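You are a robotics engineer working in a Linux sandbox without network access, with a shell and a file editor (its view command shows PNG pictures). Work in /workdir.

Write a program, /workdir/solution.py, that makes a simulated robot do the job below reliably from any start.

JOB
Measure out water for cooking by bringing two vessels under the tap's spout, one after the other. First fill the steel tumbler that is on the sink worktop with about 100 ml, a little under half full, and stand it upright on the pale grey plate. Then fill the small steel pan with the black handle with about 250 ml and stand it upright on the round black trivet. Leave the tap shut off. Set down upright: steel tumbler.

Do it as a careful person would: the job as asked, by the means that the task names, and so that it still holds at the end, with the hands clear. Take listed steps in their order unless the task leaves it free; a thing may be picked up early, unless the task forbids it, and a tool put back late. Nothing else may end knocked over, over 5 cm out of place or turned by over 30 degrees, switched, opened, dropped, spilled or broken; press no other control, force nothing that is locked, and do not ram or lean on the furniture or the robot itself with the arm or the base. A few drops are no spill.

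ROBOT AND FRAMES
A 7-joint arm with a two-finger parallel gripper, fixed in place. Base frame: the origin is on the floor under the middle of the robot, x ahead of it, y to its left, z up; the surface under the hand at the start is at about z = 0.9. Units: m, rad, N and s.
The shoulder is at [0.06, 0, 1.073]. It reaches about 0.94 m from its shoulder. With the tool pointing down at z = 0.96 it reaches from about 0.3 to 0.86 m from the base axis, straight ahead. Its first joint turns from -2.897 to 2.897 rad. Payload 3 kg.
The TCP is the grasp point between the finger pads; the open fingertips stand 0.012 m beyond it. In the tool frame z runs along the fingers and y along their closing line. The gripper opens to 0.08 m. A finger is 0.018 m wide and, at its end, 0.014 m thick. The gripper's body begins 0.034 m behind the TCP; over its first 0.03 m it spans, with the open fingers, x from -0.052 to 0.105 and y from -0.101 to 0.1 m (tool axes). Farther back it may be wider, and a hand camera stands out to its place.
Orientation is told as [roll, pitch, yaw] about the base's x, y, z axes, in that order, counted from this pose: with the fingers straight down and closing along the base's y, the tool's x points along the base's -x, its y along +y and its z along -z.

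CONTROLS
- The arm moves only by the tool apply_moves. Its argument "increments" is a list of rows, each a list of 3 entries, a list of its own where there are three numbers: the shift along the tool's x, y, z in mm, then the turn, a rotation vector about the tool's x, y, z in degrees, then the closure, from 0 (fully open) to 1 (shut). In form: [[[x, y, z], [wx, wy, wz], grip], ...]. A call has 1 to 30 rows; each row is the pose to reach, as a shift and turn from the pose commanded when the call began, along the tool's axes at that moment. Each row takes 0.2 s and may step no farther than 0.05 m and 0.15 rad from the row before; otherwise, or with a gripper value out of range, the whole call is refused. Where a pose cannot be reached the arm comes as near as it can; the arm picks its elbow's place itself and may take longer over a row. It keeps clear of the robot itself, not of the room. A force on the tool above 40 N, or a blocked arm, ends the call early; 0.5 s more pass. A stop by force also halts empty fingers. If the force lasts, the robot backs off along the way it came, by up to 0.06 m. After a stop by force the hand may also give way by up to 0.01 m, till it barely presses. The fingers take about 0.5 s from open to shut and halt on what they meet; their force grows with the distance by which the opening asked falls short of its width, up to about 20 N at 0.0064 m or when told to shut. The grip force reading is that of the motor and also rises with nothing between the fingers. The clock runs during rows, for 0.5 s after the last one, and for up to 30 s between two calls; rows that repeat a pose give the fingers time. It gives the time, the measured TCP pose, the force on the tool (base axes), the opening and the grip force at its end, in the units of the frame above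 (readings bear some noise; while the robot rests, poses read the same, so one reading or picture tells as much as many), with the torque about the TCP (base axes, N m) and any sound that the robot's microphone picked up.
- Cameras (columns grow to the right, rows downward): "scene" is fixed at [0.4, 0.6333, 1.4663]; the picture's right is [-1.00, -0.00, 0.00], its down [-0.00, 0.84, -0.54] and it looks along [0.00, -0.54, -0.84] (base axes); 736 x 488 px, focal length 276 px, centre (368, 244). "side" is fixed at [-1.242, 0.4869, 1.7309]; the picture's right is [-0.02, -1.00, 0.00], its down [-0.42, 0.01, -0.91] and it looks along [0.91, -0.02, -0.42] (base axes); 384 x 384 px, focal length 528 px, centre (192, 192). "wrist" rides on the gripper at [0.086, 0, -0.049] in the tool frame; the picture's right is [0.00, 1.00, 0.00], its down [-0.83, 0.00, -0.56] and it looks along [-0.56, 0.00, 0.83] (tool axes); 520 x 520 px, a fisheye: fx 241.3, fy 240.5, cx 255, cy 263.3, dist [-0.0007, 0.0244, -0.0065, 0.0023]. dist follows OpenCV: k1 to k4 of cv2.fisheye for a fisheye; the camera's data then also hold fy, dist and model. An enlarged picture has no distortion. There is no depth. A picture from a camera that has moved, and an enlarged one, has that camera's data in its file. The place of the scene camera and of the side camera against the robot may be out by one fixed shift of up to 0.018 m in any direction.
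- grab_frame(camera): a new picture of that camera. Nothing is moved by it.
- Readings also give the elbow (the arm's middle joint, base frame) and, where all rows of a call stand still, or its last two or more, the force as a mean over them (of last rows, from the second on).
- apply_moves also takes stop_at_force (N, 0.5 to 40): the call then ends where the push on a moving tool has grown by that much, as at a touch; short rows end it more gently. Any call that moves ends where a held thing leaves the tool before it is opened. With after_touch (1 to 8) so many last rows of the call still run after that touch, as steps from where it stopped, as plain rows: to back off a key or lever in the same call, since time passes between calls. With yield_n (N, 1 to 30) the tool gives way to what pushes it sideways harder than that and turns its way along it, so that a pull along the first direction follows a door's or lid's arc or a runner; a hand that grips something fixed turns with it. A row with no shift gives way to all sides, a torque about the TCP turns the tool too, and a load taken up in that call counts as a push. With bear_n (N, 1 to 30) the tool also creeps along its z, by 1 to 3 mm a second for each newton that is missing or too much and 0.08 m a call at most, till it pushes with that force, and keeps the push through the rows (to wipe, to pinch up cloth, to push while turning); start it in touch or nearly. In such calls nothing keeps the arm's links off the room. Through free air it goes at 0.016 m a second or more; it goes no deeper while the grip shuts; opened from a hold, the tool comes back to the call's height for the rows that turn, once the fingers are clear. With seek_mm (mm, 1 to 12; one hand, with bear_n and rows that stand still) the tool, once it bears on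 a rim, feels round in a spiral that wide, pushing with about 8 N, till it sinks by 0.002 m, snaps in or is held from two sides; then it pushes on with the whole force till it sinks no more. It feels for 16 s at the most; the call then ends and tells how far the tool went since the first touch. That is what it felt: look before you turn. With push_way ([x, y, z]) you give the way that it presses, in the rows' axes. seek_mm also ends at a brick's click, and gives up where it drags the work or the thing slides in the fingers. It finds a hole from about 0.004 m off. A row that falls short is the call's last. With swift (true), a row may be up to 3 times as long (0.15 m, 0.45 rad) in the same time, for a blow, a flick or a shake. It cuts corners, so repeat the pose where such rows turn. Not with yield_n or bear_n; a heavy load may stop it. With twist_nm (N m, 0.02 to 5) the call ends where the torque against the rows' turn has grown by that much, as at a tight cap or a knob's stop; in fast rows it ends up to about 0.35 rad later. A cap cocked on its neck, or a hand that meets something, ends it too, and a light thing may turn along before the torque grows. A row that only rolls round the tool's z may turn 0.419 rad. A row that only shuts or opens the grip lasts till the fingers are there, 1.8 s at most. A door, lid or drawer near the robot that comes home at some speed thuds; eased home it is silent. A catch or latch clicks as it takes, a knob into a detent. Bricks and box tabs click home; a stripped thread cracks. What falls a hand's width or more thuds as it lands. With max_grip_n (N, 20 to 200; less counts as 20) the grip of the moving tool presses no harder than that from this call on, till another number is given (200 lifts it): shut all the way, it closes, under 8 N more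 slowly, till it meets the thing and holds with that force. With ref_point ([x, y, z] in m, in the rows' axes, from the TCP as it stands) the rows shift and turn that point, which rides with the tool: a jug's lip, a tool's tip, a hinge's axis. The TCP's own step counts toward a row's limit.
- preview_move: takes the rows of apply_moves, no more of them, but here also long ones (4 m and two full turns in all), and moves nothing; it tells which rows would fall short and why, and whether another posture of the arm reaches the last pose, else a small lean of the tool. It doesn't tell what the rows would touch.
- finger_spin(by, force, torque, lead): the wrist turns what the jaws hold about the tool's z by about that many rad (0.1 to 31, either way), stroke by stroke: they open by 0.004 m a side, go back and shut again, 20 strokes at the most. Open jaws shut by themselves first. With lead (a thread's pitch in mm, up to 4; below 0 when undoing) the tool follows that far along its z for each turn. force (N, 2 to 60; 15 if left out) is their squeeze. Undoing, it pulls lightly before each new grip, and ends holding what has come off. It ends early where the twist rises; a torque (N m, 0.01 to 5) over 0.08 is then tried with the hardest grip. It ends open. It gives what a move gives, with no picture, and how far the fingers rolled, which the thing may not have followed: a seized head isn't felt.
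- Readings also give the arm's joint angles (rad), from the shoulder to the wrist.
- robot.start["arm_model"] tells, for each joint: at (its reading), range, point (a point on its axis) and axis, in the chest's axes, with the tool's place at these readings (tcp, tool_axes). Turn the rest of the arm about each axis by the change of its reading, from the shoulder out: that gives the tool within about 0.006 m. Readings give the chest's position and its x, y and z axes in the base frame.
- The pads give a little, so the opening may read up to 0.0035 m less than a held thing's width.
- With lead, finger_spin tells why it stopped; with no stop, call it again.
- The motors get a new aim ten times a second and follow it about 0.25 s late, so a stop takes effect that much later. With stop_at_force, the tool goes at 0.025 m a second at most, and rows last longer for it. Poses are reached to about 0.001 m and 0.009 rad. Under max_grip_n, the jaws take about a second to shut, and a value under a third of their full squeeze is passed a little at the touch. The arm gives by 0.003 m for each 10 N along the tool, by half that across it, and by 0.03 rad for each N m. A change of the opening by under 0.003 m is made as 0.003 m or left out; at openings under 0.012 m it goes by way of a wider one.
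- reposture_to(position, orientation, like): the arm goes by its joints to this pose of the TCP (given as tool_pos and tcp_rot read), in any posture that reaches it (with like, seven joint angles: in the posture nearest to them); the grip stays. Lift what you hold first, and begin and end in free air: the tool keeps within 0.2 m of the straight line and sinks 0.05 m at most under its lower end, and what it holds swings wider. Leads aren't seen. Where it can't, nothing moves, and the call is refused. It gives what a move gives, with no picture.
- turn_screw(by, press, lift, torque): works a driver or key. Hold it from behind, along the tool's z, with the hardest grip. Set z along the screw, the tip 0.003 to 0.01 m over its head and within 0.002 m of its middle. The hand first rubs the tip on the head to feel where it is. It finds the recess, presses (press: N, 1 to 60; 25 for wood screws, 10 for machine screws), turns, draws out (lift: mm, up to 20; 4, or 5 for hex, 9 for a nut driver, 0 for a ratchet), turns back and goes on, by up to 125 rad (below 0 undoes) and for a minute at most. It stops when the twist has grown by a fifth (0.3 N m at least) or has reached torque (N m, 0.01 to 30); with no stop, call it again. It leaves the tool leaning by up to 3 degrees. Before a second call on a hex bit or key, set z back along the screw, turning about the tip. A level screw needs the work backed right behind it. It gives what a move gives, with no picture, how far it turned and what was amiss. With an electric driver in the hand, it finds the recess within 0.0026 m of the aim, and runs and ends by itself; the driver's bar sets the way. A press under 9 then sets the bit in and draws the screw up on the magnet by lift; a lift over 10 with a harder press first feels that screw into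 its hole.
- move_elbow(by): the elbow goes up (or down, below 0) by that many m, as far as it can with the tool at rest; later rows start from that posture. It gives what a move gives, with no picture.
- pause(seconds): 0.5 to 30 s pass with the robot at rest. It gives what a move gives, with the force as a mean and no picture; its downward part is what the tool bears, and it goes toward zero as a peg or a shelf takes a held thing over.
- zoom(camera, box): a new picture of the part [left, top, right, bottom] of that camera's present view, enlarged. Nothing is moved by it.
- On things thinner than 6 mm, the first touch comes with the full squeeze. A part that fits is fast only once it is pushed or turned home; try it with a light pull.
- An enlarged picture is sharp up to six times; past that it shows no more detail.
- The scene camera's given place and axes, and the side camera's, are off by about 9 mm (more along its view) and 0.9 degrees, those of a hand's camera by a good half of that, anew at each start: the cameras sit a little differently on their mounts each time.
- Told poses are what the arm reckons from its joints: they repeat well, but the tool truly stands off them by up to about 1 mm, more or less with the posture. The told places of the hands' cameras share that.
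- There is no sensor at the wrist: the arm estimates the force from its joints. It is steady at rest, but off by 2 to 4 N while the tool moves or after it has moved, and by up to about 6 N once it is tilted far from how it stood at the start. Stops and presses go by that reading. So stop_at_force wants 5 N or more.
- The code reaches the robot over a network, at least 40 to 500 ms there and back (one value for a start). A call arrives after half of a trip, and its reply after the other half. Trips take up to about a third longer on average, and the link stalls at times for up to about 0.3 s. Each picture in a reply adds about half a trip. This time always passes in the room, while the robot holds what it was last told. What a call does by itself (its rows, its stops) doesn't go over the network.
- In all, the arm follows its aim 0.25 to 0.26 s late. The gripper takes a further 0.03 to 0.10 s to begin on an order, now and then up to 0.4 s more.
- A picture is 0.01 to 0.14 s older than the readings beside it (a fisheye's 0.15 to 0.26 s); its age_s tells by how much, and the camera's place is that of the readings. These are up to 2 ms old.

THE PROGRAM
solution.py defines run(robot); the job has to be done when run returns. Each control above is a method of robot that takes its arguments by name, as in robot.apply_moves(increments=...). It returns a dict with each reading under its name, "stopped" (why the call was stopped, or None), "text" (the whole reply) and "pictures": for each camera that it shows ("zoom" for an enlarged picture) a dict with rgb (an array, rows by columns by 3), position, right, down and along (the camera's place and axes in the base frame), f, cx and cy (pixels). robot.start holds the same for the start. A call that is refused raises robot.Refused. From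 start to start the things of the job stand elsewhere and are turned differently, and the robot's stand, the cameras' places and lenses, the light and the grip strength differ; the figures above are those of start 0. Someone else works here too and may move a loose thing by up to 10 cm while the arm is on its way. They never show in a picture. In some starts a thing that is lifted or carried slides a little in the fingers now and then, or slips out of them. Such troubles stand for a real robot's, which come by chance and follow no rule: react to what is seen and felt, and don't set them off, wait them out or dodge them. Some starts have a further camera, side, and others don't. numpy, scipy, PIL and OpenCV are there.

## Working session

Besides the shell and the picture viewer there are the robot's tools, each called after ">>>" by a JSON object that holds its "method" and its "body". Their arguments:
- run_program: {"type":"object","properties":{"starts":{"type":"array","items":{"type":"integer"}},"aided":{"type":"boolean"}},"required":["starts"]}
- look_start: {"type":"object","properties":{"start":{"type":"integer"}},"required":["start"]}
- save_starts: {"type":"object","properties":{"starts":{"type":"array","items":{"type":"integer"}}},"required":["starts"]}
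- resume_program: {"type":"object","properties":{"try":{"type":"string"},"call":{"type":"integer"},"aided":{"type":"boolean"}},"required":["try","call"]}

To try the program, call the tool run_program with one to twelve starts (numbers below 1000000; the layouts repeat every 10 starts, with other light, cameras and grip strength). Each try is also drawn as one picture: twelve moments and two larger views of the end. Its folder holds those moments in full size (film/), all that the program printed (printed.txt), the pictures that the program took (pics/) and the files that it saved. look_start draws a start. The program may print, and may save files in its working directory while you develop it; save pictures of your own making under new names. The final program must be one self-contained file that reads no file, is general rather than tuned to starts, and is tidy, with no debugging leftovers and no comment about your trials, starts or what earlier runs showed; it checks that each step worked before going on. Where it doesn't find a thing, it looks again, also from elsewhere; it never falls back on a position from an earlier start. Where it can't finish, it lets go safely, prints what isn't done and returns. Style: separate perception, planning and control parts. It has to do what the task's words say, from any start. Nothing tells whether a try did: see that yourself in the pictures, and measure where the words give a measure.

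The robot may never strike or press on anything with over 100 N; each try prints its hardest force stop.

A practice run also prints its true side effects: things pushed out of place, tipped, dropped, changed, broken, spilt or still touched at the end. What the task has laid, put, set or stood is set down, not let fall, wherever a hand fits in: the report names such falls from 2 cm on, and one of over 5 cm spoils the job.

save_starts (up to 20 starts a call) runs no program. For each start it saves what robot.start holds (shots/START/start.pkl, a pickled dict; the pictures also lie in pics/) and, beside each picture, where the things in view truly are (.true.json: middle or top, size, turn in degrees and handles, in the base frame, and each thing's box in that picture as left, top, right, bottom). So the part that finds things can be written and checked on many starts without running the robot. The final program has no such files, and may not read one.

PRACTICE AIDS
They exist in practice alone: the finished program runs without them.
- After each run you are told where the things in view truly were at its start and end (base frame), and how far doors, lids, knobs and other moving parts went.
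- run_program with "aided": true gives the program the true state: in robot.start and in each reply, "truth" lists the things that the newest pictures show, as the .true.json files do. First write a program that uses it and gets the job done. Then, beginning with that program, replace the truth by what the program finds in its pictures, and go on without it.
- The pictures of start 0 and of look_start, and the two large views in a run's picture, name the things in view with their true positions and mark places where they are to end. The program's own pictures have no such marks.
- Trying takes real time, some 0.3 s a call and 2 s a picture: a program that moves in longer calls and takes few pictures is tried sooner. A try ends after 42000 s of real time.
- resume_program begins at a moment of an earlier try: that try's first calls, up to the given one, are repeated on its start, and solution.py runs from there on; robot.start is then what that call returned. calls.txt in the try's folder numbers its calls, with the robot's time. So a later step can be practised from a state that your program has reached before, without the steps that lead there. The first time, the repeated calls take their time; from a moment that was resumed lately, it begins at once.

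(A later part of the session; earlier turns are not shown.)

```bash
cd /workdir; ls; ls runs | tail -20; wc -l src/*.py; grep -n -i "stop" runs/018_start27/log.txt | head -20
```

```text
__pycache__
dev
pics
runs
shots
solution.py
src
start0
v
009_start0
010_start0
011_start1
012_start0
013_start0
014_start0
015_start0
016_start0
017_start20
017_start21
017_start22
017_start23
017_start24
017_start25
017_start26
017_start27
017_start28
017_start29
018_start20
018_start27
   81 src/a_head.py
   88 src/b_shapes.py
  323 src/c_see.py
  289 src/d_plan.py
   95 src/e_control.py
  337 src/f_job.py
   52 src/spy.py
  189 src/stub.py
 1454 total
30:  #14 apply t 38.2 (43s) p [0.7898, -0.3032, 1.0374] r [0.007, -1.316, 0.604] F [1.0, 2.1, 0.1] T [-0.23, 0.18, 0.11] w 0.0399 0.0 q [-0.52, 0.7, -0.08, 1.44, 1.58, 1.15, -2.07] {'stop_at_force': 10}  open_tap/turn_lever
52:  #27 apply t 58.5 (82s) p [0.6698, 0.0922, 1.0355] r [-0.002, -0.436, 0.501] F [-0.4, 0.5, -0.3] T [-0.28, -0.42, 0.17] w 0.0801 0.0 q [-0.01, 0.09, 0.16, 2.19, 0.3, 0.47, -0.6] {'stop_at_force': 7}  serve/pick/approach
65:  #32 apply t 68.2 (97s) p [0.6428, 0.2186, 1.0348] r [0.0, -0.435, -0.937] F [-1.9, -0.5, -1.8] T [-0.13, -0.33, 0.4] w 0.0801 0.1 q [0.24, 0.23, 0.23, 1.9, -0.58, 1.01, 1.72] {'stop_at_force': 7}  serve/pick/approach
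69:  #34 apply t 71.5 (103s) p [0.643, 0.2187, 0.9749] r [0.0, -0.435, -0.929] F [-3.2, -1.7, 0.0] T [-0.07, -0.52, 0.44] w 0.0801 0.0 q [0.25, 0.31, 0.21, 1.96, -0.64, 0.91, 1.79] {'stop_at_force': 7}  serve/pick/approach
73:  #36 apply t 73.5 (106s) p [0.6586, 0.1977, 0.9756] r [0.004, -0.44, -0.937] F [-0.7, -1.0, -0.9] T [-0.08, -0.2, 0.23] w 0.0801 0.1 q [0.23, 0.32, 0.19, 1.94, -0.65, 0.89, 1.76] {'stop_at_force': 7}  serve/pick
103:  #55 apply t 108.6 (226s) p [0.579, 0.3384, 1.0151] r [0.0, -0.436, 1.576] F [-1.7, -0.2, -0.5] T [-0.2, -0.2, 0.17] w 0.0655 35.4 q [0.44, 0.19, 0.07, 2.04, 0.54, 0.77, -1.44] {'stop_at_force': 7}  serve/stand/approach
107:  #57 apply t 111.8 (242s) p [0.5782, 0.3394, 0.9805] r [0.0, -0.436, 1.585] F [-0.5, 1.4, 1.7] T [-0.44, -0.09, 0.1] w 0.0655 34.2 q [0.43, 0.24, 0.09, 2.06, 0.57, 0.7, -1.49] {'stop_at_force': 7} stopped in row 12: the force on the tool changed by as much as was asked; the commanded pose now lies on the row's line, as far along as the tool got serve/stand/set_down
123:  #64 apply t 126.1 (287s) p [0.5493, 0.0946, 0.9984] r [0.0, 0.0, 0.088] F [-1.2, 0.7, 1.7] T [-0.26, -0.2, 0.08] w 0.0559 0.1 q [0.17, -0.05, 0.02, 2.33, 0.0, 0.86, 0.1] {'stop_at_force': 7}  serve/pick/approach
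126:  #66 apply t 129.0 (292s) p [0.5507, 0.0949, 0.9498] r [0.0, 0.0, 0.078] F [-0.2, -0.6, -0.5] T [-0.18, -0.21, 0.36] w 0.0559 0.2 q [0.17, 0.03, 0.03, 2.37, -0.0, 0.74, 0.11] {'stop_at_force': 7}  serve/pick
188:  #110 apply t 206.6 (640s) p [0.4219, 0.2666, 1.0024] r [0.003, 0.035, -0.92] F [0.2, 1.9, -6.6] T [-0.77, -0.4, 0.07] w 0.0056 35.3 q [0.5, -0.2, 0.12, 2.49, 0.08, 0.85, 1.49] {'stop_at_force': 7}  serve/stand/approach
193:  #112 apply t 209.9 (660s) p [0.4232, 0.2667, 0.9665] r [-0.004, 0.047, -0.907] F [-0.2, 0.1, -7.2] T [-0.48, -0.55, 0.12] w 0.0056 35.4 q [0.5, -0.13, 0.12, 2.52, 0.09, 0.76, 1.46] {'stop_at_force': 7} stopped in row 12: the force on the tool changed by as much as was asked; the commanded pose now lies on the row's line, as far along as the tool got serve/stand/set_down
206:  #119 apply t 226.2 (747s) p [0.7814, -0.3038, 1.0384] r [-0.007, -1.136, 0.707] F [2.3, 2.7, 0.8] T [-0.53, 0.14, 0.14] w 0.0401 0.1 q [1.72, -1.47, -1.62, 1.44, -0.5, 0.76, -1.14] {'stop_at_force': 10}  shut_tap/turn_lever
215:  #124 apply t 231.9 (768s) p [0.789, -0.3022, 1.0393] r [0.157, -0.981, 0.555] F [-6.5, 4.1, 0.6] T [-0.76, -0.85, 0.08] w 0.0121 35.4 q [1.8, -1.37, -1.69, 1.33, -0.5, 0.88, -1.01]  stopped in row 2: the force on the tool passed its limit at 42 N (the readings are from after the stop); the commanded pose is now the measured one shut_tap/turn_lever
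```

```bash
cd /workdir; cat src/a_head.py src/b_shapes.py
```

```text
"""Measure water from the tap into a tumbler and a pan.

The tap is opened to a thin stream. Each vessel is held under it, weighed by
the arm while it fills, and stood on its place. Then the tap is shut.

Parts: geometry, the things' shapes, perception, planning, control, the job.
A pose is [x, y, z, yaw, lean]: the hand is turned by yaw about the vertical,
and its fingers lean from straight down toward that heading.
"""
import time
from dataclasses import dataclass, replace

import cv2
import numpy as np
from scipy.spatial.transform import Rotation


class Trouble(Exception):
    """A step of the job cannot be done."""


class Dropped(Trouble):
    """The vessel has left the fingers."""


# ---------------------------------------------------------------- geometry

rad = np.radians
UP = np.array([0.0, 0.0, 1.0])
TOOL_DOWN = np.diag([-1.0, 1.0, -1.0])


def turn(axis, angle):
    """Rotation matrices about a unit axis, for one angle or many."""
    x, y, z = axis
    k = np.array([[0, -z, y], [z, 0, -x], [-y, x, 0]], float)
    angle = np.asarray(angle, float)[..., None, None]
    return np.eye(3) + np.sin(angle) * k + (1 - np.cos(angle)) * (k @ k)


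def wrap(angle):
    return (angle + np.pi) % (2 * np.pi) - np.pi


def level(heading):
    """The level unit vector of a heading."""
    heading = np.asarray(heading, float)
    return np.stack([np.cos(heading), np.sin(heading), 0 * heading], -1)


def length(vectors):
    return np.linalg.norm(vectors, axis=-1)


def shifted(poses, by):
    return poses + np.r_[by, 0, 0]


def tool_axes(poses):
    poses = np.asarray(poses, float)
    return turn(UP, poses[..., 3]) @ turn((0, -1, 0), poses[..., 4]) @ TOOL_DOWN


class Frame:
    """A level frame: an origin and a heading."""

    def __init__(self, origin, heading=0.0):
        self.origin = np.array(origin, float)
        self.heading = heading
        self.axes = turn(UP, heading)

    def out(self, points):
        return np.asarray(points, float) @ self.axes.T + self.origin

    def into(self, points):
        return (np.asarray(points, float) - self.origin) @ self.axes

    def pose(self, point, yaw, lean):
        """The pose at a point of this frame, with its angles in degrees."""
        return np.r_[self.out(point), self.heading + rad(yaw), rad(lean)]



# ------------------------------------------------------- the things' shapes

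# Cues are mixes of the logarithms of red, green and blue. The worktop is
# bluer than all that stands on it.
BLUE, LIGHT = np.array([-1.0, 0.0, 1.0]), np.full(3, 1 / 3)


@dataclass
class Edge:
    """A line of points. Seen from above, its cue is greater on its right
    side; without a cue any contrast counts."""
    points: np.ndarray
    cue: np.ndarray = None


def ring(radius, height, cue, degrees=(0, 360)):
    return Edge(radius * level(rad(np.arange(*degrees, 5))) + height * UP, cue)


def lines(corners, cue):
    """Straight edges from corner to corner, without the corners."""
    corners = np.array(corners, float)
    return [Edge(np.linspace(a, b, int(length(b - a) / 0.01))[2:-2], cue)
            for a, b in zip(corners, corners[1:])]


# The sink's frame has its origin on the floor under the tap's column, x
# toward the back wall and y to the left.
TOP, BASIN_FLOOR = 0.9, 0.72
BACK_WALL, FRONT_EDGE, SIDE_WALL = 0.0697, -0.55, -0.307
FLANGE = [(-0.46, 0.249), (-0.46, -0.253), (0.0526, -0.253), (0.0526, 0.249), (-0.46, 0.249)]
WORKTOP = [(FRONT_EDGE, 0.7), (FRONT_EDGE, SIDE_WALL), (BACK_WALL, SIDE_WALL), (BACK_WALL, 0.7)]
SINK_OUTLINE = (lines([(u, v, TOP + 0.0006) for u, v in FLANGE], BLUE)
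                + lines([(u, v, TOP) for u, v in WORKTOP], -BLUE))
BASIN = (-0.422, -0.205), (-0.06, 0.205)
OUTLET = np.array([-0.19, 0.0, 1.11])
SPOUT = [(0, 0, TOP)] + [(0.095 * (np.cos(a) - 1), 0, 1.162 + 0.095 * np.sin(a))
                         for a in np.linspace(0, np.pi, 7)] + [(-0.19, 0, 1.118)]
LEVER_HUB = np.array([0.0, -0.065, 0.952])
LEVER_ARM = 0.086                # from the hub to where the lever is held
LEDGE = (0.0, 0.15, 0.895), (0.0, 0.7, 0.895)     # where small things lie by the wall
TOWEL_RAIL = (0.0, 0.33, 1.44), (0.0, 0.69, 1.44)
ROBOT_POLE = (-0.169, 0.179, 0.7), (-0.169, 0.179, 1.55), (0.0, 0.2, 1.55)


@dataclass
class Thing:
    """A round, upright thing. Its frame has its origin in the middle of its
    foot and heads away from its handle, if it has one."""
    name: str
    radius: float
    height: float
    rings: tuple = ()
    wall: tuple = ()             # (radius, height) up its side
    handle: tuple = ()           # (reach, height, half width) along the handle
    floor: float = 0.0           # height at which other things stand on it
    red: tuple = ()              # (radius, height) of its red parts
    frame: Frame = None

    @property
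    def place(self):
        return self.frame.origin

    @property
    def outline(self):
        """Its rings, then the two sides of its handle."""
        if not self.handle:
            return self.rings
        reaches, heights, widths = np.array(self.handle).T
        x = np.linspace(0.105, 0.19, 24)
        left = np.c_[-x, np.interp(x, reaches, widths), np.interp(x, reaches, heights)]
        return *self.rings, Edge(left, BLUE + LIGHT), Edge(left[::-1] * [1, -1, 1], BLUE + LIGHT)

    def at(self, origin, heading=0.0):
        return replace(self, frame=Frame(origin, heading))


TUMBLER = Thing("steel tumbler", 0.039, 0.094,
                rings=(ring(0.0324, 0.0888, LIGHT), ring(0.0397, 0.0926, None)),
                wall=((0.0294, 0.03), (0.034, 0.085)))
PAN = Thing("pan", 0.072, 0.072, rings=(ring(0.0695, 0.0718, BLUE - LIGHT / 2, (115, 425)),),
            handle=((0.105, 0.0623, 0.0113), (0.165, 0.0782, 0.0155), (0.2, 0.0875, 0.0155)))
PLATE = Thing("plate", 0.098, 0.022, rings=(ring(0.0981, 0.019, BLUE - LIGHT / 2),), floor=0.005)
TRIVET = Thing("trivet", 0.09, 0.018, rings=(ring(0.0908, 0.0141, BLUE + LIGHT / 2),), floor=0.018)
MIXER = Thing("mixer", 0.11, 0.39, red=((0.06, 0.03), (0.06, 0.07), (0.05, 0.11)))
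BOTTLE = Thing("bottle", 0.04, 0.225, red=((0.015, 0.01), (0.015, 0.14), (0.008, 0.185)))
```

```bash
cd /workdir; cat src/c_see.py
```

```text
# -------------------------------------------------------------- perception

class View:
    """A picture of the hand's camera. The mount is the error of that camera's
    seat: a shift and a rotation vector in the tool's axes."""

    def __init__(self, picture, tool, mount):
        self.lens, self.tool, self.mount = picture, tool, mount
        self.position = np.array(picture["position"], float)
        self.axes = np.array([picture[k] for k in ("right", "down", "along")], float).T
        self.shade = cv2.GaussianBlur(np.log(picture["rgb"] + np.float32(12)), (0, 0), 0.7)

    def project(self, points, mount=None):
        """Pixels of points, and which of them the picture shows."""
        lens, mount = self.lens, self.mount if mount is None else mount
        rays = points - self.position - self.tool @ mount[:3]
        axes = Rotation.from_rotvec(self.tool @ mount[3:]).as_matrix() @ self.axes
        x, y, z = np.moveaxis(rays @ axes, -1, 0)
        off = np.hypot(x, y) + 1e-9
        angle = np.arctan2(off, z)
        if lens.get("model") == "fisheye":
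            bent = angle * np.polyval([*lens["dist"][::-1], 1], angle ** 2)
        else:
            bent = np.tan(np.minimum(angle, 1.4))
        pixels = np.stack([lens["cx"] + lens["f"] * bent * x / off,
                           lens["cy"] + lens.get("fy", lens["f"]) * bent * y / off], -1)
        inside = ((pixels > 2) & (pixels < np.array(self.shade.shape[1::-1]) - 3)).all(-1)
        past_hand = rays @ self.tool[:, 2] > -0.3 * (rays @ self.tool[:, 0])
        return pixels, inside & past_hand & (angle < 1.08)

    def sample(self, pixels):
        """The colours at a two-dimensional array of pixels."""
        return cv2.remap(self.shade, pixels.astype(np.float32), None, cv2.INTER_LINEAR,
                         borderMode=cv2.BORDER_REPLICATE)

    def hidden(self, points, things):
        """Which points lie behind one of the things."""
        rays, hidden = points - self.position, np.zeros(len(points), bool)
        for thing in things:
            for level_up in np.linspace(0.1, 1, 7) * thing.height:
                middle = thing.place + level_up * UP - self.position
                share = middle[2] / (rays[:, 2] - 1e-9)
                hidden |= ((share > 0) & (share < 1)
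                           & (length(share[:, None] * rays - middle) < thing.radius))
        return hidden

    def across(self, points, steps):
        """The colours at pixel steps across a line, the normals of its
        picture, and which points are shown."""
        pixels, shown = self.project(points)
        along = np.gradient(pixels, axis=0)
        along /= length(along)[:, None] + 1e-9
        normals = along[:, ::-1] * [-1, 1]
        comb = pixels[:, None] + steps[:, None] * normals[:, None]
        return (sum(self.sample(comb + side * along[:, None]) for side in (-1, 0, 1)) / 3,
                normals, shown)

    def trace(self, points, cue, reach):
        """For each point of an edge: how many pixels off the picture's edge
        lies, up to the reach, along which normal, how surely, and whether the
        point is shown at all."""
        steps = np.arange(-reach - 1, reach + 1.01, 0.25)
        colours, normals, shown = self.across(points, steps)
        rise, steps = colours[:, 8:] - colours[:, :-8], steps[4:-4]
        rise = length(rise) / 3 ** 0.5 if cue is None else rise @ cue
        rise[:, 1:-1] *= (rise[:, 1:-1] >= rise[:, 2:]) & (rise[:, 1:-1] >= rise[:, :-2])
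        rise[:, [0, -1]] = 0
        best = (rise * (1 - 0.4 * (steps / reach) ** 2)).argmax(1)
        sure = np.clip((rise[np.arange(len(best)), best] - 0.03) / 0.08, 0, 1)
        return steps[best], normals, sure * shown, shown


class Grid:
    """Cells on level planes, for seeing the pictures as if from above."""

    def __init__(self, frame, low, high, step):
        self.step = step
        u, v = (np.arange(a, b, step) for a, b in zip(low, high))
        self.cells = frame.out(np.stack(np.meshgrid(u, v, 0.0, indexing="ij"), -1)[:, :, 0])

    def mean(self, views, height, measure):
        """Each cell's measure of the colours, over the views that show it."""
        total, count = 0, 0
        for view in views:
            pixels, shown = view.project(self.cells + height * UP)
            total = total + shown * measure(view.sample(pixels))
            count = count + shown
        return total / np.maximum(count, min(len(views), 2))

    def slopes(self, views, height, cue):
        """The way that the cue grows, near 1 in length at a clear edge."""
        def slope(colours):
            rise = np.array(np.gradient(cv2.GaussianBlur(colours @ cue, (0, 0), 1.0)))
            return rise / (np.hypot(*rise) + 0.02)
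        return self.mean(views, height, slope)

    def match(self, slopes, edges):
        """How well edges fit the slopes, with their origin at each cell."""
        points = np.concatenate(edges)[:, :2]
        along = np.concatenate([np.gradient(edge, axis=0) for edge in edges])[:, :2]
        normals = along[:, ::-1] * [1, -1] / length(along)[:, None]
        cells = np.round(points / self.step).astype(int)
        half = np.abs(cells).max()
        stamp = np.zeros((2 * half + 1, 2 * half + 1, 2), np.float32)
        np.add.at(stamp, tuple((cells + half).T), normals / len(cells))
        return sum(cv2.filter2D(np.float32(slopes[k]), -1, stamp[..., k],
                                borderType=cv2.BORDER_CONSTANT) for k in (0, 1))

    def peaks(self, fit, count):
        """The cells that fit best, some way apart."""
        fit, found = fit.copy(), []
        for _ in range(count):
            found.append(self.cells.reshape(-1, 3)[fit.argmax()])
            fit[length(self.cells - found[-1]) < 0.025] = -np.inf
        return found


def grid_round(place, half):
    return Grid(Frame(place), (-half, -half), (half, half), 0.003)


def traces(frame, edges, views, reach, others):
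    """Trace a frame's edges in the views, within a reach in metres."""
    for view in views:
        for edge in edges:
            points = frame.out(edge.points)
            scale = view.lens["f"] / length(points - view.position).mean()
            pixels = max(round(reach * scale), 2)
            offsets, normals, sure, shown = view.trace(points, edge.cue, pixels)
            shown &= ~view.hidden(points, others)
            weights = sure * shown / (1 + (1.5 * offsets / pixels) ** 4)
            yield view, edge, offsets, normals, weights, shown


def agreement(frame, edges, views, reach=0.001, others=()):
    """The share of the shown edges that the pictures bear out, and the share
    of the edges that is shown."""
    found, shown = np.hstack([trace[-2:] for trace in traces(frame, edges, views, reach, others)])
    return found.sum() / max(shown.sum(), 1), shown.mean()


def align(frame, edges, views, reaches, others=(), mount=None):
    """Shift and turn a frame till its edges lie on those of the pictures.
    A mount, if given, is corrected along with it."""
    def pixels(view, edge, x):
        placed = Frame((x[0], x[1], frame.origin[2]), x[2]).out(edge.points)
        return view.project(placed, None if mount is None else x[3:])[0]

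    x = np.r_[frame.origin[:2], frame.heading, [] if mount is None else mount]
    guess = np.r_[x[:3], 0 * x[3:]]
    spread = np.array([0.01, 0.01, 0.1] + [0.005] * 3 + [0.008] * 3)[:len(x)]
    for reach in reaches:
        rows, misses = [np.diag(1 / spread)], [(guess - x) / spread]
        for view, edge, offsets, normals, weights, _ in traces(frame, edges, views, reach, others):
            moved = np.array([pixels(view, edge, x + step) for step in 1e-5 * np.eye(len(x))])
            rows.append((((moved - pixels(view, edge, x)) * normals).sum(2) * weights).T / 1e-5)
            misses.append(offsets * weights)
        x += np.linalg.lstsq(np.concatenate(rows), np.concatenate(misses), rcond=None)[0]
        frame = Frame((x[0], x[1], frame.origin[2]), x[2])
        if mount is not None:
            mount[:] = x[3:]
    return frame


def spot_sink(views):
    """The sink's frame, or None, from pictures taken anywhere near it."""
    grid = Grid(Frame((0, 0, 0)), (-0.6, -1.2), (1.5, 1.2), 0.008)
    slopes = [cv2.GaussianBlur(part, (0, 0), 1.0) for part in grid.slopes(views, TOP, BLUE)]
    edges = [edge.points[::int(edge.cue @ BLUE / 2)] for edge in SINK_OUTLINE]
    tries = []
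    for heading in rad(np.arange(-120, 121, 2.0)):
        fit = grid.match(slopes, [Frame((0, 0, 0), heading).out(edge) for edge in edges])
        fit[grid.cells @ level(heading) < -FRONT_EDGE] = 0
        tries.append((fit.max(), Frame(grid.peaks(fit, 1)[0], heading)))
    sink = align(max(tries, key=lambda t: t[0])[1], SINK_OUTLINE, views, (0.02, 0.02, 0.015))
    score, shown = agreement(sink, SINK_OUTLINE, views, 0.015)
    print('   spot_sink %.2f %.2f %.2f' % (max(t[0] for t in tries), score, shown))  # DEV
    return sink if score > 0.3 and shown > 0.4 else None


def measure_sink(sink, views, mount):
    """The sink's frame, or None, from pictures all round. Corrects the mount."""
    reaches = 0.03, 0.03, 0.02, 0.012, 0.008, 0.005, 0.003, 0.003
    sink = align(sink, SINK_OUTLINE, views, reaches, mount=mount)
    print('   measure_sink %.2f' % agreement(sink, SINK_OUTLINE, views)[0], np.round(mount * 1000, 1))  # DEV
    return sink if agreement(sink, SINK_OUTLINE, views)[0] > 0.4 else None


def confirm(thing, views, others):
    """The thing as the pictures show it close to where it is thought to be,
    and how well they bear it out (None if they show too little of it)."""
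    if agreement(thing.frame, thing.outline, views, others=others)[1] < 0.3:
        return thing, None
    frame = align(thing.frame, thing.outline, views, (0.008, 0.006, 0.003, 0.002), others)
    return replace(thing, frame=frame), agreement(frame, thing.outline, views, others=others)[0]


def search(shape, views, grid, others):
    """The best place for a thing that stands on the grid, and its score."""
    fit = sum(grid.match(grid.slopes(views, edge.points[0, 2], edge.cue), [edge.points])
              for edge in shape.rings if edge.cue is not None)
    found = []
    for place in grid.peaks(fit, 4):
        thing = shape.at(place)
        if shape.handle:
            sides = shape.outline[len(shape.rings):]
            thing = max((shape.at(place, heading) for heading in rad(np.arange(0, 360, 4))),
                        key=lambda t: np.prod(agreement(t.frame, sides, views, 0.008)))
        found.append(confirm(thing, views, others))
    return max(((thing, score or 0.0) for thing, score in found), key=lambda pair: pair[1])


def flanks_shown(thing, view):
    """Whether a view from the side shows both flanks where they should be."""
    camera = thing.frame.into(view.position)
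    radii, heights = np.linspace(*thing.wall, 40).T
    toward, spread = np.arctan2(camera[1], camera[0]), np.arccos(radii / length(camera[:2]))
    steps = np.arange(-30.0, 31.0)
    for side in (-1, 1):
        flank = radii[:, None] * level(toward + side * spread) + heights[:, None] * UP
        colours = view.across(thing.frame.out(flank), steps)[0]
        contrast = np.percentile(length(colours[:, 2:] - colours[:, :-2]), 30, axis=0)
        print('   flank', steps[1:-1][contrast.argmax()], round(contrast.max() / np.median(contrast), 1))  # DEV
        if abs(steps[1:-1][contrast.argmax()]) > 10 or contrast.max() < 2 * np.median(contrast):
            return False
    return True


def search_red(shape, views, grid, others):
    """The best place for a thing that is known by its red parts, and its score."""
    def red(colours):
        return np.float32(colours[..., 0] - colours[..., 1:].max(-1) > 0.4)
    fit = sum(cv2.blur(np.float32(grid.mean(views, height, red)),
                       (2 * round(radius / grid.step) + 1,) * 2)
              for radius, height in shape.red) / len(shape.red)
    for other in others:
        fit[length(grid.cells - other.place) < other.radius + shape.radius] = 0
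    print('   red', shape.name, fit.max())  # DEV
    return shape.at(grid.peaks(fit, 1)[0]), fit.max()


def stream_shown(view, sink):
    """Whether a thin, pale thread hangs from the outlet in an enlarged view."""
    fall = sink.out(np.linspace(OUTLET - 0.06 * UP, OUTLET - 0.19 * UP, 260))
    colours, _, shown = view.across(fall, np.arange(-40.0, 41.0))
    thin = cv2.morphologyEx(np.float32(colours @ LIGHT), cv2.MORPH_TOPHAT, np.ones((1, 17)))
    thread = cv2.morphologyEx(thin, cv2.MORPH_OPEN, np.ones((15, 1)))
    print('   stream', (shown & (thread[:, 15:-15].max(1) > 0.08)).mean())  # DEV
    return (shown & (thread[:, 15:-15].max(1) > 0.08)).mean() > 0.12


class Scene:
    """What is known of the sink and of the things that stand by it."""

    SURE = 0.58

    def __init__(self):
        self.sink, self.things, self.mount = None, {}, np.zeros(6)

    def others(self, name):
        return [thing for thing in self.things.values() if thing.name != name and thing.rings]

    def locate(self, shape, views):
        """Search for a thing wherever it may stand. Tells whether it is found."""
        worktop = Grid(Frame(self.sink.origin + TOP * UP, self.sink.heading),
                       (-0.65, 0.1), (0.15, 1.05), 0.003)
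        others = self.others(shape.name)
        if shape.red:
            found = [search_red(shape, views, worktop, self.things.values())]
        else:
            found = [search(shape, views, worktop, others)]
        for support in others:
            if support.floor and not shape.floor:
                around = grid_round(support.place + support.floor * UP, 0.18)
                thing, score = search(shape, views, around, others)
                if length(thing.place - support.place) < support.radius:
                    found.append((thing, score))
        print('   locate', shape.name, [(np.round(t.place, 3).tolist(), round(float(s), 2)) for t, s in found])  # DEV
        return self.accept(*max(found, key=lambda pair: pair[1]))

    def accept(self, thing, score):
        if score > self.SURE:
            self.things[thing.name] = thing
        return bool(score > self.SURE)

    def follow(self, name, view, held=()):
        """Renew a thing's place from a picture, also if it has been shifted.
        Tells whether it was seen (None if its place is out of sight)."""
        thing, others = self.things[name], self.others(name) + list(held)
        seen, score = confirm(thing, [view], others)
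        print('   follow', name, np.round(seen.place, 4), '%.1f' % np.degrees(seen.frame.heading), score and round(score, 2))  # DEV
        if score is None:
            return None
        if score < self.SURE:
            around = grid_round(thing.place, 0.11 + thing.radius)
            seen, score = search(thing, [view], around, others)
            print('   searched', name, np.round(seen.place, 4), '%.1f' % np.degrees(seen.frame.heading), round(score, 2))  # DEV
        return self.accept(seen, score)

    def follow_all(self, view, held, but):
        """Renew the places of the things that a picture shows well from above."""
        for thing in self.others(but):
            camera = view.position - thing.place - thing.height * UP
            if camera[2] > 0.55 * length(camera[:2]):
                self.follow(thing.name, view, held)

    def stands_on(self, vessel, support):
        return length((self.things[vessel].place - self.things[support].place)[:2]) < 0.025


def flow_rate(weighings):
    """Millilitres a second, from runs of (time, force) readings. The force
    reading jumps where a joint settles; each stretch has its own zero."""
    rise, span = 0.0, 1e-9
    for readings in map(np.array, weighings):
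        changes = np.diff(readings[:, 1:], axis=0)
        jumps = length(changes - np.median(changes, axis=0)) > 0.29
        for stretch in np.split(readings, np.flatnonzero(jumps) + 1):
            times = stretch[:, 0] - stretch[:, 0].mean()
            rise, span = rise - times @ stretch[:, 3], span + times @ times
    return rise / span / 0.00981
```

```bash
cd /workdir; cat src/d_plan.py
```

```text
# ---------------------------------------------------------------- planning

# Spheres (x, y, z, radius) in the tool's frame round the hand and its camera.
HAND_SPHERES = (
    [(0, 0, z, 0.052) for z in (-0.245, -0.2, -0.16)]
    + [(0, 0, -0.125, 0.048), (-0.012, -0.065, -0.122, 0.026), (0.012, -0.065, -0.122, 0.026)]
    + [(0, y, z, r) for y in np.linspace(-0.082, 0.082, 7)
       for z, r in ((-0.054, 0.023), (-0.082, 0.028))]
    + [(-0.036, 0, -0.07, 0.022), (-0.036, 0, -0.09, 0.022)]
    + [(0.05, 0, -0.088, 0.014), (0.07, 0, -0.076, 0.014), (0.093, 0, -0.06, 0.021)])


class Kinematics:
    """The arm's chain, for many postures at once."""

    def __init__(self, start):
        model, chest = start["arm_model"], np.array(start["chest position"])
        self.rest = np.array(model["at"])
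        self.low, self.high = np.array(model["range"]).T
        self.points = np.array(model["point"]) + chest
        self.axes = np.array(model["axis"]) / length(model["axis"])[:, None]
        self.tcp = np.array(model["tcp"]) + chest
        self.tool = Rotation.from_matrix(np.array(model["tool_axes"]).T).as_matrix()

    def forward(self, q):
        """TCP, tool axes, and each joint's point and axis."""
        rot, shift = np.tile(np.eye(3), (len(q), 1, 1)), np.zeros((len(q), 3))
        points, axes = [], []
        for j, (point, axis) in enumerate(zip(self.points, self.axes)):
            points.append(rot @ point + shift)
            axes.append(rot @ axis)
            rot = rot @ turn(axis, q[:, j] - self.rest[j])
            shift = points[-1] - rot @ point
        return (rot @ self.tcp + shift, rot @ self.tool,
                np.stack(points, 1), np.stack(axes, 1))

    def follow(self, q, poses):
        """The least change of joints that reaches the poses, as the arm
        itself picks it, and how far each stays short."""
        goal = tool_axes(poses)
        for _ in range(3):
            tcp, tool, points, axes = self.forward(q)
            twist = np.cross(tool, goal, axis=1).sum(2) / 2
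            error = np.concatenate([poses[:, :3] - tcp, 0.3 * twist], 1)
            jac = np.concatenate([np.cross(axes, tcp[:, None] - points), 0.3 * axes], 2)
            square = jac.transpose(0, 2, 1) @ jac + 2e-5 * np.eye(6)
            step = (jac @ np.linalg.solve(square, error[..., None]))[..., 0]
            step /= np.maximum(1, np.abs(step).max(1) / 0.4)[:, None]
            q = np.clip(q + step, self.low, self.high)
        return q, length(error)

    def upright(self, q, pose):
        """The posture for the same pose with the elbow straight up."""
        q = q[None].copy()
        for _ in range(30):
            q[0, 2] -= np.clip(q[0, 2], -0.15, 0.15)
            q, _ = self.follow(q, pose[None])
        return q[0]

    def spheres(self, q, on_tool):
        """Centres and radii of spheres round the elbow, forearm and wrist,
        followed by those that ride on the tool."""
        tcp, tool, points, axes = self.forward(q)
        wrist, along, across = points[:, 4], axes[:, 4], axes[:, 5]
        motor = tcp - 0.207 * tool[:, :, 2]
        links = [(points[:, 3], 0.09), (points[:, 2], 0.075), ((wrist + motor) / 2, 0.054)]
        links += [(wrist - back * along + side * across, r) for back, side, r in (
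            (0.3, 0, 0.065), (0.22, 0, 0.063), (0.17, 0.045, 0.05), (0.115, 0.08, 0.042),
            (0.06, 0.085, 0.045), (0, 0.08, 0.056), (0, 0.04, 0.056), (0, -0.005, 0.056))]
        centres = np.concatenate([np.stack([c for c, _ in links], 1),
                                  tcp[:, None] + on_tool[:, :3] @ tool.transpose(0, 2, 1)], 1)
        return centres, np.r_[[r for _, r in links], on_tool[:, 3]]


def finger_spheres(opening):
    return [(0, side * (opening / 2 + y), z, 0.01) for side in (-1, 1)
            for y, z in ((0.007, 0.003), (0.012, -0.012), (0.017, -0.026))]


def load_spheres(vessel, pose):
    """Spheres in the tool's frame round a vessel that is held at this pose."""
    if vessel.handle:
        spheres = [(*(0.036 * level(a) + 0.036 * UP), 0.039) for a in rad(np.arange(0, 360, 45))]
        spheres += [(-reach, 0, z, r) for reach, z, r in vessel.handle]
    else:
        spheres = [(0, 0, 0.03, 0.035), (0, 0, 0.066, 0.04)]
    spheres = np.array(spheres)
    return np.c_[(vessel.frame.out(spheres[:, :3]) - pose[:3]) @ tool_axes(pose), spheres[:, 3]]


class Room:
    """What there is to keep clear of: walls, worktop, rods and round things."""

    def __init__(self, sink, things, without=()):
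        self.sink = sink
        self.things = [thing for thing in things if thing.name not in without]
        chains = {
            "spout": (sink.out(SPOUT), 0.014),
            "column": (sink.out([(0, 0, TOP), (0, 0, 0.975)]), 0.025),
            "hub": (sink.out([(0, 0, LEVER_HUB[2]), LEVER_HUB]), 0.018),
            "lever": (sink.out([LEVER_HUB, LEVER_HUB + 0.1 * UP]), 0.015),
            "stream": (sink.out([OUTLET, OUTLET - 0.4 * UP]), 0.005),
            "ledge": (sink.out(LEDGE), 0.04),
            "rail": (sink.out(TOWEL_RAIL), 0.02),
            "pole": (np.array(ROBOT_POLE), 0.03)}
        for thing in self.things:
            if thing.handle:
                ends = [(-reach, 0, z) for reach, z, _ in thing.handle]
                chains[thing.name] = (thing.frame.out(ends), thing.handle[-1][2])
        rods = [(a, b - a, r) for name, (chain, r) in chains.items() if name not in without
                for a, b in zip(chain, chain[1:])]
        self.starts, self.spans, self.radii = map(np.array, zip(*rods))

    def distances(self, points):
        """Each point's distance to the surfaces, the rods and the things."""
        u, v, z = np.moveaxis(self.sink.into(points), -1, 0)
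        (u0, v0), (u1, v1) = BASIN
        inside = np.maximum(np.minimum.reduce([u - u0, u1 - u, v - v0, v1 - v]), 0)
        top = np.where(inside > 0, np.hypot(inside, np.maximum(z - TOP, 0)), z - TOP)
        surfaces = np.minimum.reduce([top, z - BASIN_FLOOR, BACK_WALL - u, v - SIDE_WALL])
        along = points @ self.spans.T - (self.starts * self.spans).sum(1)
        share = np.clip(along / length(self.spans) ** 2, 0, 1)
        square = ((points ** 2).sum(-1)[..., None] - 2 * points @ self.starts.T
                  + length(self.starts) ** 2
                  - 2 * share * along + (share * length(self.spans)) ** 2)
        rods = (np.sqrt(np.maximum(square, 0)) - self.radii).min(-1)
        things = np.ones_like(z)
        for thing in self.things:
            out = length(points[..., :2] - thing.place[:2]) - thing.radius
            up = z - thing.place[2] - thing.height
            things = np.minimum(things, np.where((out > 0) & (up > 0), np.hypot(out, up),
                                                 np.maximum(out, up)))
        return np.stack([surfaces, rods, things])


class Planner:
    """Picks among ways of doing a step, and bends the route that leads there,
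    by playing the arm's motion through."""

    ROUTE_STEPS, LEG_STEPS = 24, 3
    TOUCH = -0.006               # the spheres are a little larger than the arm

    def __init__(self, kinematics):
        self.kinematics = kinematics
        self.random = np.random.default_rng(0)

    def routes(self, here, goals, bends):
        t = np.linspace(0, 1, self.ROUTE_STEPS + 1)[1:, None]
        return (here + t * (goals[:, None] - here)
                + 3 * t * (1 - t) * ((1 - t) * bends[:, :1] + t * bends[:, 1:]))

    def play(self, q, paths, room, hand, load):
        """The joints at the end, the cost and the least clearance of paths."""
        kin, on_tool = self.kinematics, np.concatenate([hand, load])
        cost, least = np.zeros(len(q)), np.ones(len(q))
        self.log = []  # DEV
        for poses in paths.swapaxes(0, 1):
            before = q
            q, short = kin.follow(q, poses)
            centres, radii = kin.spheres(q, on_tool)
            gaps = room.distances(centres) - radii
            margins = np.minimum(q - kin.low, kin.high - q)
            travel = length(q - before)
            sideways = q[:, 2]  # DEV
            cost += (8 * np.exp(-np.maximum(gaps, -0.05) / 0.011).sum((0, 2))
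                     + 5 * np.exp(-margins / 0.06).sum(1) + 2 * travel + 20 * travel ** 2
                     + (q[:, 2] / 0.9) ** 4 + 2000 * short)
            if len(load):
                cost += 10 * np.maximum(poses[:, 2] - TOP - 0.08, 0)
            least = np.minimum(least, gaps.min((0, 2)))
            least[short > 0.003] = -1
            self.log.append((gaps, sideways))  # DEV
        self.logs.append(self.log)  # DEV
        return q, cost, least

    def best(self, q, here, options, rooms, hand, load):
        """The route to the first pose of the best option, and that option.
        The first room holds for the route, the second for the option."""
        options = np.array(options)
        options[..., 3] += (here[3] + wrap(options[:, :1, 3] - here[3]) - options[:, :1, 3])
        unwound = options.copy()
        unwound[..., 3] -= 2 * np.pi * np.sign(options[:, :1, 3] - here[3])
        options = np.concatenate([options, unwound[np.abs(options[:, 0, 3] - here[3]) > 1.2]])
        spread = np.array([0.1, 0.1, 0.07, 0.6, 0.0 if len(load) else 0.5])
        inward = -level(np.arctan2(here[1], here[0]))
        seeds = [np.r_[by, 0, 0] for by in (0 * UP, 0.12 * UP, 0.06 * UP + 0.15 * inward)]
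        plain = len(options) * len(seeds)
        picks = np.arange(plain + 200) % len(options)
        bends = np.array(seeds)[np.arange(plain + 200) // len(options) % 3, None].repeat(2, 1)
        bends[plain:] += self.random.normal(size=(200, 2, 5)) * spread
        for scale in (0.7, 0.5, 0.3, 0.2, 0.0):
            self.logs = []  # DEV
            routes = self.routes(here, options[picks, 0], bends)
            ends, cost, least = self.play(np.tile(q, (len(picks), 1)), routes, rooms[0], hand, load)
            if options.shape[1] > 1:
                legs = [np.linspace(a, b, self.LEG_STEPS + 1)[1:] for a, b in
                        zip(options[picks].swapaxes(0, 1), options[picks].swapaxes(0, 1)[1:])]
                ends, more, less = self.play(ends, np.concatenate(legs).swapaxes(0, 1),
                                             rooms[1], hand, load)
                cost, least = cost + 2 * more, np.minimum(least, less)
            cost += 10 * ends[:, 2] ** 2 + 1000 * (least < self.TOUCH)
            order = np.argsort(cost)
            first, route, option = order[0], routes[order[0]], options[picks[order[0]]]
            kept = np.resize(order[:10], 120)
            picks, bends = picks[kept], bends[kept]
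            picks[90:] = np.clip(picks[90:] + self.random.integers(-4, 5, 30), 0, len(options) - 1)
            bends[10:] += self.random.normal(size=(110, 2, 5)) * spread * scale
        G = np.array([g[:, first] for l in self.logs for g, _ in l]); S = np.array([w[first] for l in self.logs for _, w in l])  # DEV
        print('   plan cost %.1f clear %.3f' % (cost[first], least[first]), 'at', [int(i) for i in np.unravel_index(G.argmin(), G.shape)], 'swivel %.2f end %.2f' % (np.abs(S).max(), S[-1]), np.round(option[-1, :3], 3), np.round(np.degrees(option[-1, 3:])), np.round(ends[first], 2), 'top %.3f' % route[:, 2].max())  # DEV
        if least[first] < self.TOUCH:
            raise Trouble("no clear way for the arm")
        return route, option


def lever_grips(sink, angle):
    """Ways to take the lever: from the front and right, under the spout's arch."""
    point = LEVER_HUB + LEVER_ARM * np.array([-np.sin(angle), 0, np.cos(angle)])
    grips = [sink.pose(point, yaw, lean) for yaw in (25, 30, 35, 40) for lean in (65, 70, 75, 80)]
    return [[shifted(grip, -0.06 * tool_axes(grip)[:, 2]), grip] for grip in grips]


@dataclass
class Handling:
    """How a vessel is held. Points are in the vessel's frame, angles in degrees."""
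    point: tuple                 # of the TCP
    yaw: float
    lean: float
    opening: float               # of the fingers on their way to it
    widths: tuple                # the least and greatest opening of a good hold
    lead_in: tuple               # shifts from the grip of the poses before it
    fill_lean: float             # the lean that keeps the hand clear of the spout
    fill_reach: float            # from the TCP to the stream
    fill_step: float             # from beside the stream to under it
    stand_lean: float
    peek: tuple                  # shift from where it is stood that shows its support


# The tumbler is taken from the side, under its lip. The pads close under the
# pan's handle, which then lies in the fingers as in a cradle.
HANDLING = {
    TUMBLER.name: Handling((-0.003, 0, 0.075), 0, 25, 0.08, (0.058, 0.073),
                           ((-0.025, 0, 0.11), (-0.025, 0, 0.06), (-0.025, 0, 0)),
                           50, 0.011, 0.06, 25, (-0.02, 0, 0.07)),
    PAN.name: Handling((-0.135, 0, 0.049), 180, 0, 0.056, (0.002, 0.014),
                       ((0, 0, 0.14), (0, 0, 0.05)),
                       -8, 0.155, 0.085, -2, (0.19, 0, 0.05))}


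def headings_round(place, degrees):
    """Headings to both sides of the one from the robot to a place."""
    return np.arctan2(place[1], place[0]) + rad(np.arange(-degrees, degrees + 1, 10))


def lead_in(vessel, grip):
    """The poses by which the open hand comes to a grip, or leaves it."""
    how = HANDLING[vessel.name]
    return [shifted(grip, turn(UP, grip[3] - rad(how.yaw)) @ by) for by in how.lead_in]


def vessel_grips(vessel):
    """Ways to take a vessel, from a hover over it."""
    how = HANDLING[vessel.name]
    headings = [vessel.frame.heading] if vessel.handle else headings_round(vessel.place, 90)
    grips = [Frame(vessel.place, heading).pose(how.point, how.yaw, how.lean) for heading in headings]
    return [lead_in(vessel, grip) + [grip] for grip in grips]


def fill_poses(vessel, sink):
    """Ways to bring a held vessel under the outlet: beside it, then under it."""
    how, options = HANDLING[vessel.name], []
    for heading in sink.heading + rad(np.arange(-60, 61, 10)):
        stream = Frame(sink.out((*OUTLET[:2], TOP)), heading)
        options += [[stream.pose((-how.fill_reach - back, 0, height), how.yaw, how.fill_lean)
                     for back in (how.fill_step, 0)] for height in (0.04, 0.07)]
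    return options


def stand_poses(vessel, support):
    """Ways to stand a held vessel on the middle of a support."""
    how = HANDLING[vessel.name]
    return [[Frame(support.place + support.floor * UP, heading).pose(
                np.add(how.point, by), how.yaw, how.stand_lean) for by in (how.peek, 0.035 * UP, 0)]
            for heading in headings_round(support.place, 120)]


def pose_gap(a, b):
    """How far two poses are apart, with a turn counted at a hand's length."""
    return length(a[:3] - b[:3]) + 0.1 * length(wrap(a[3:] - b[3:]))
```

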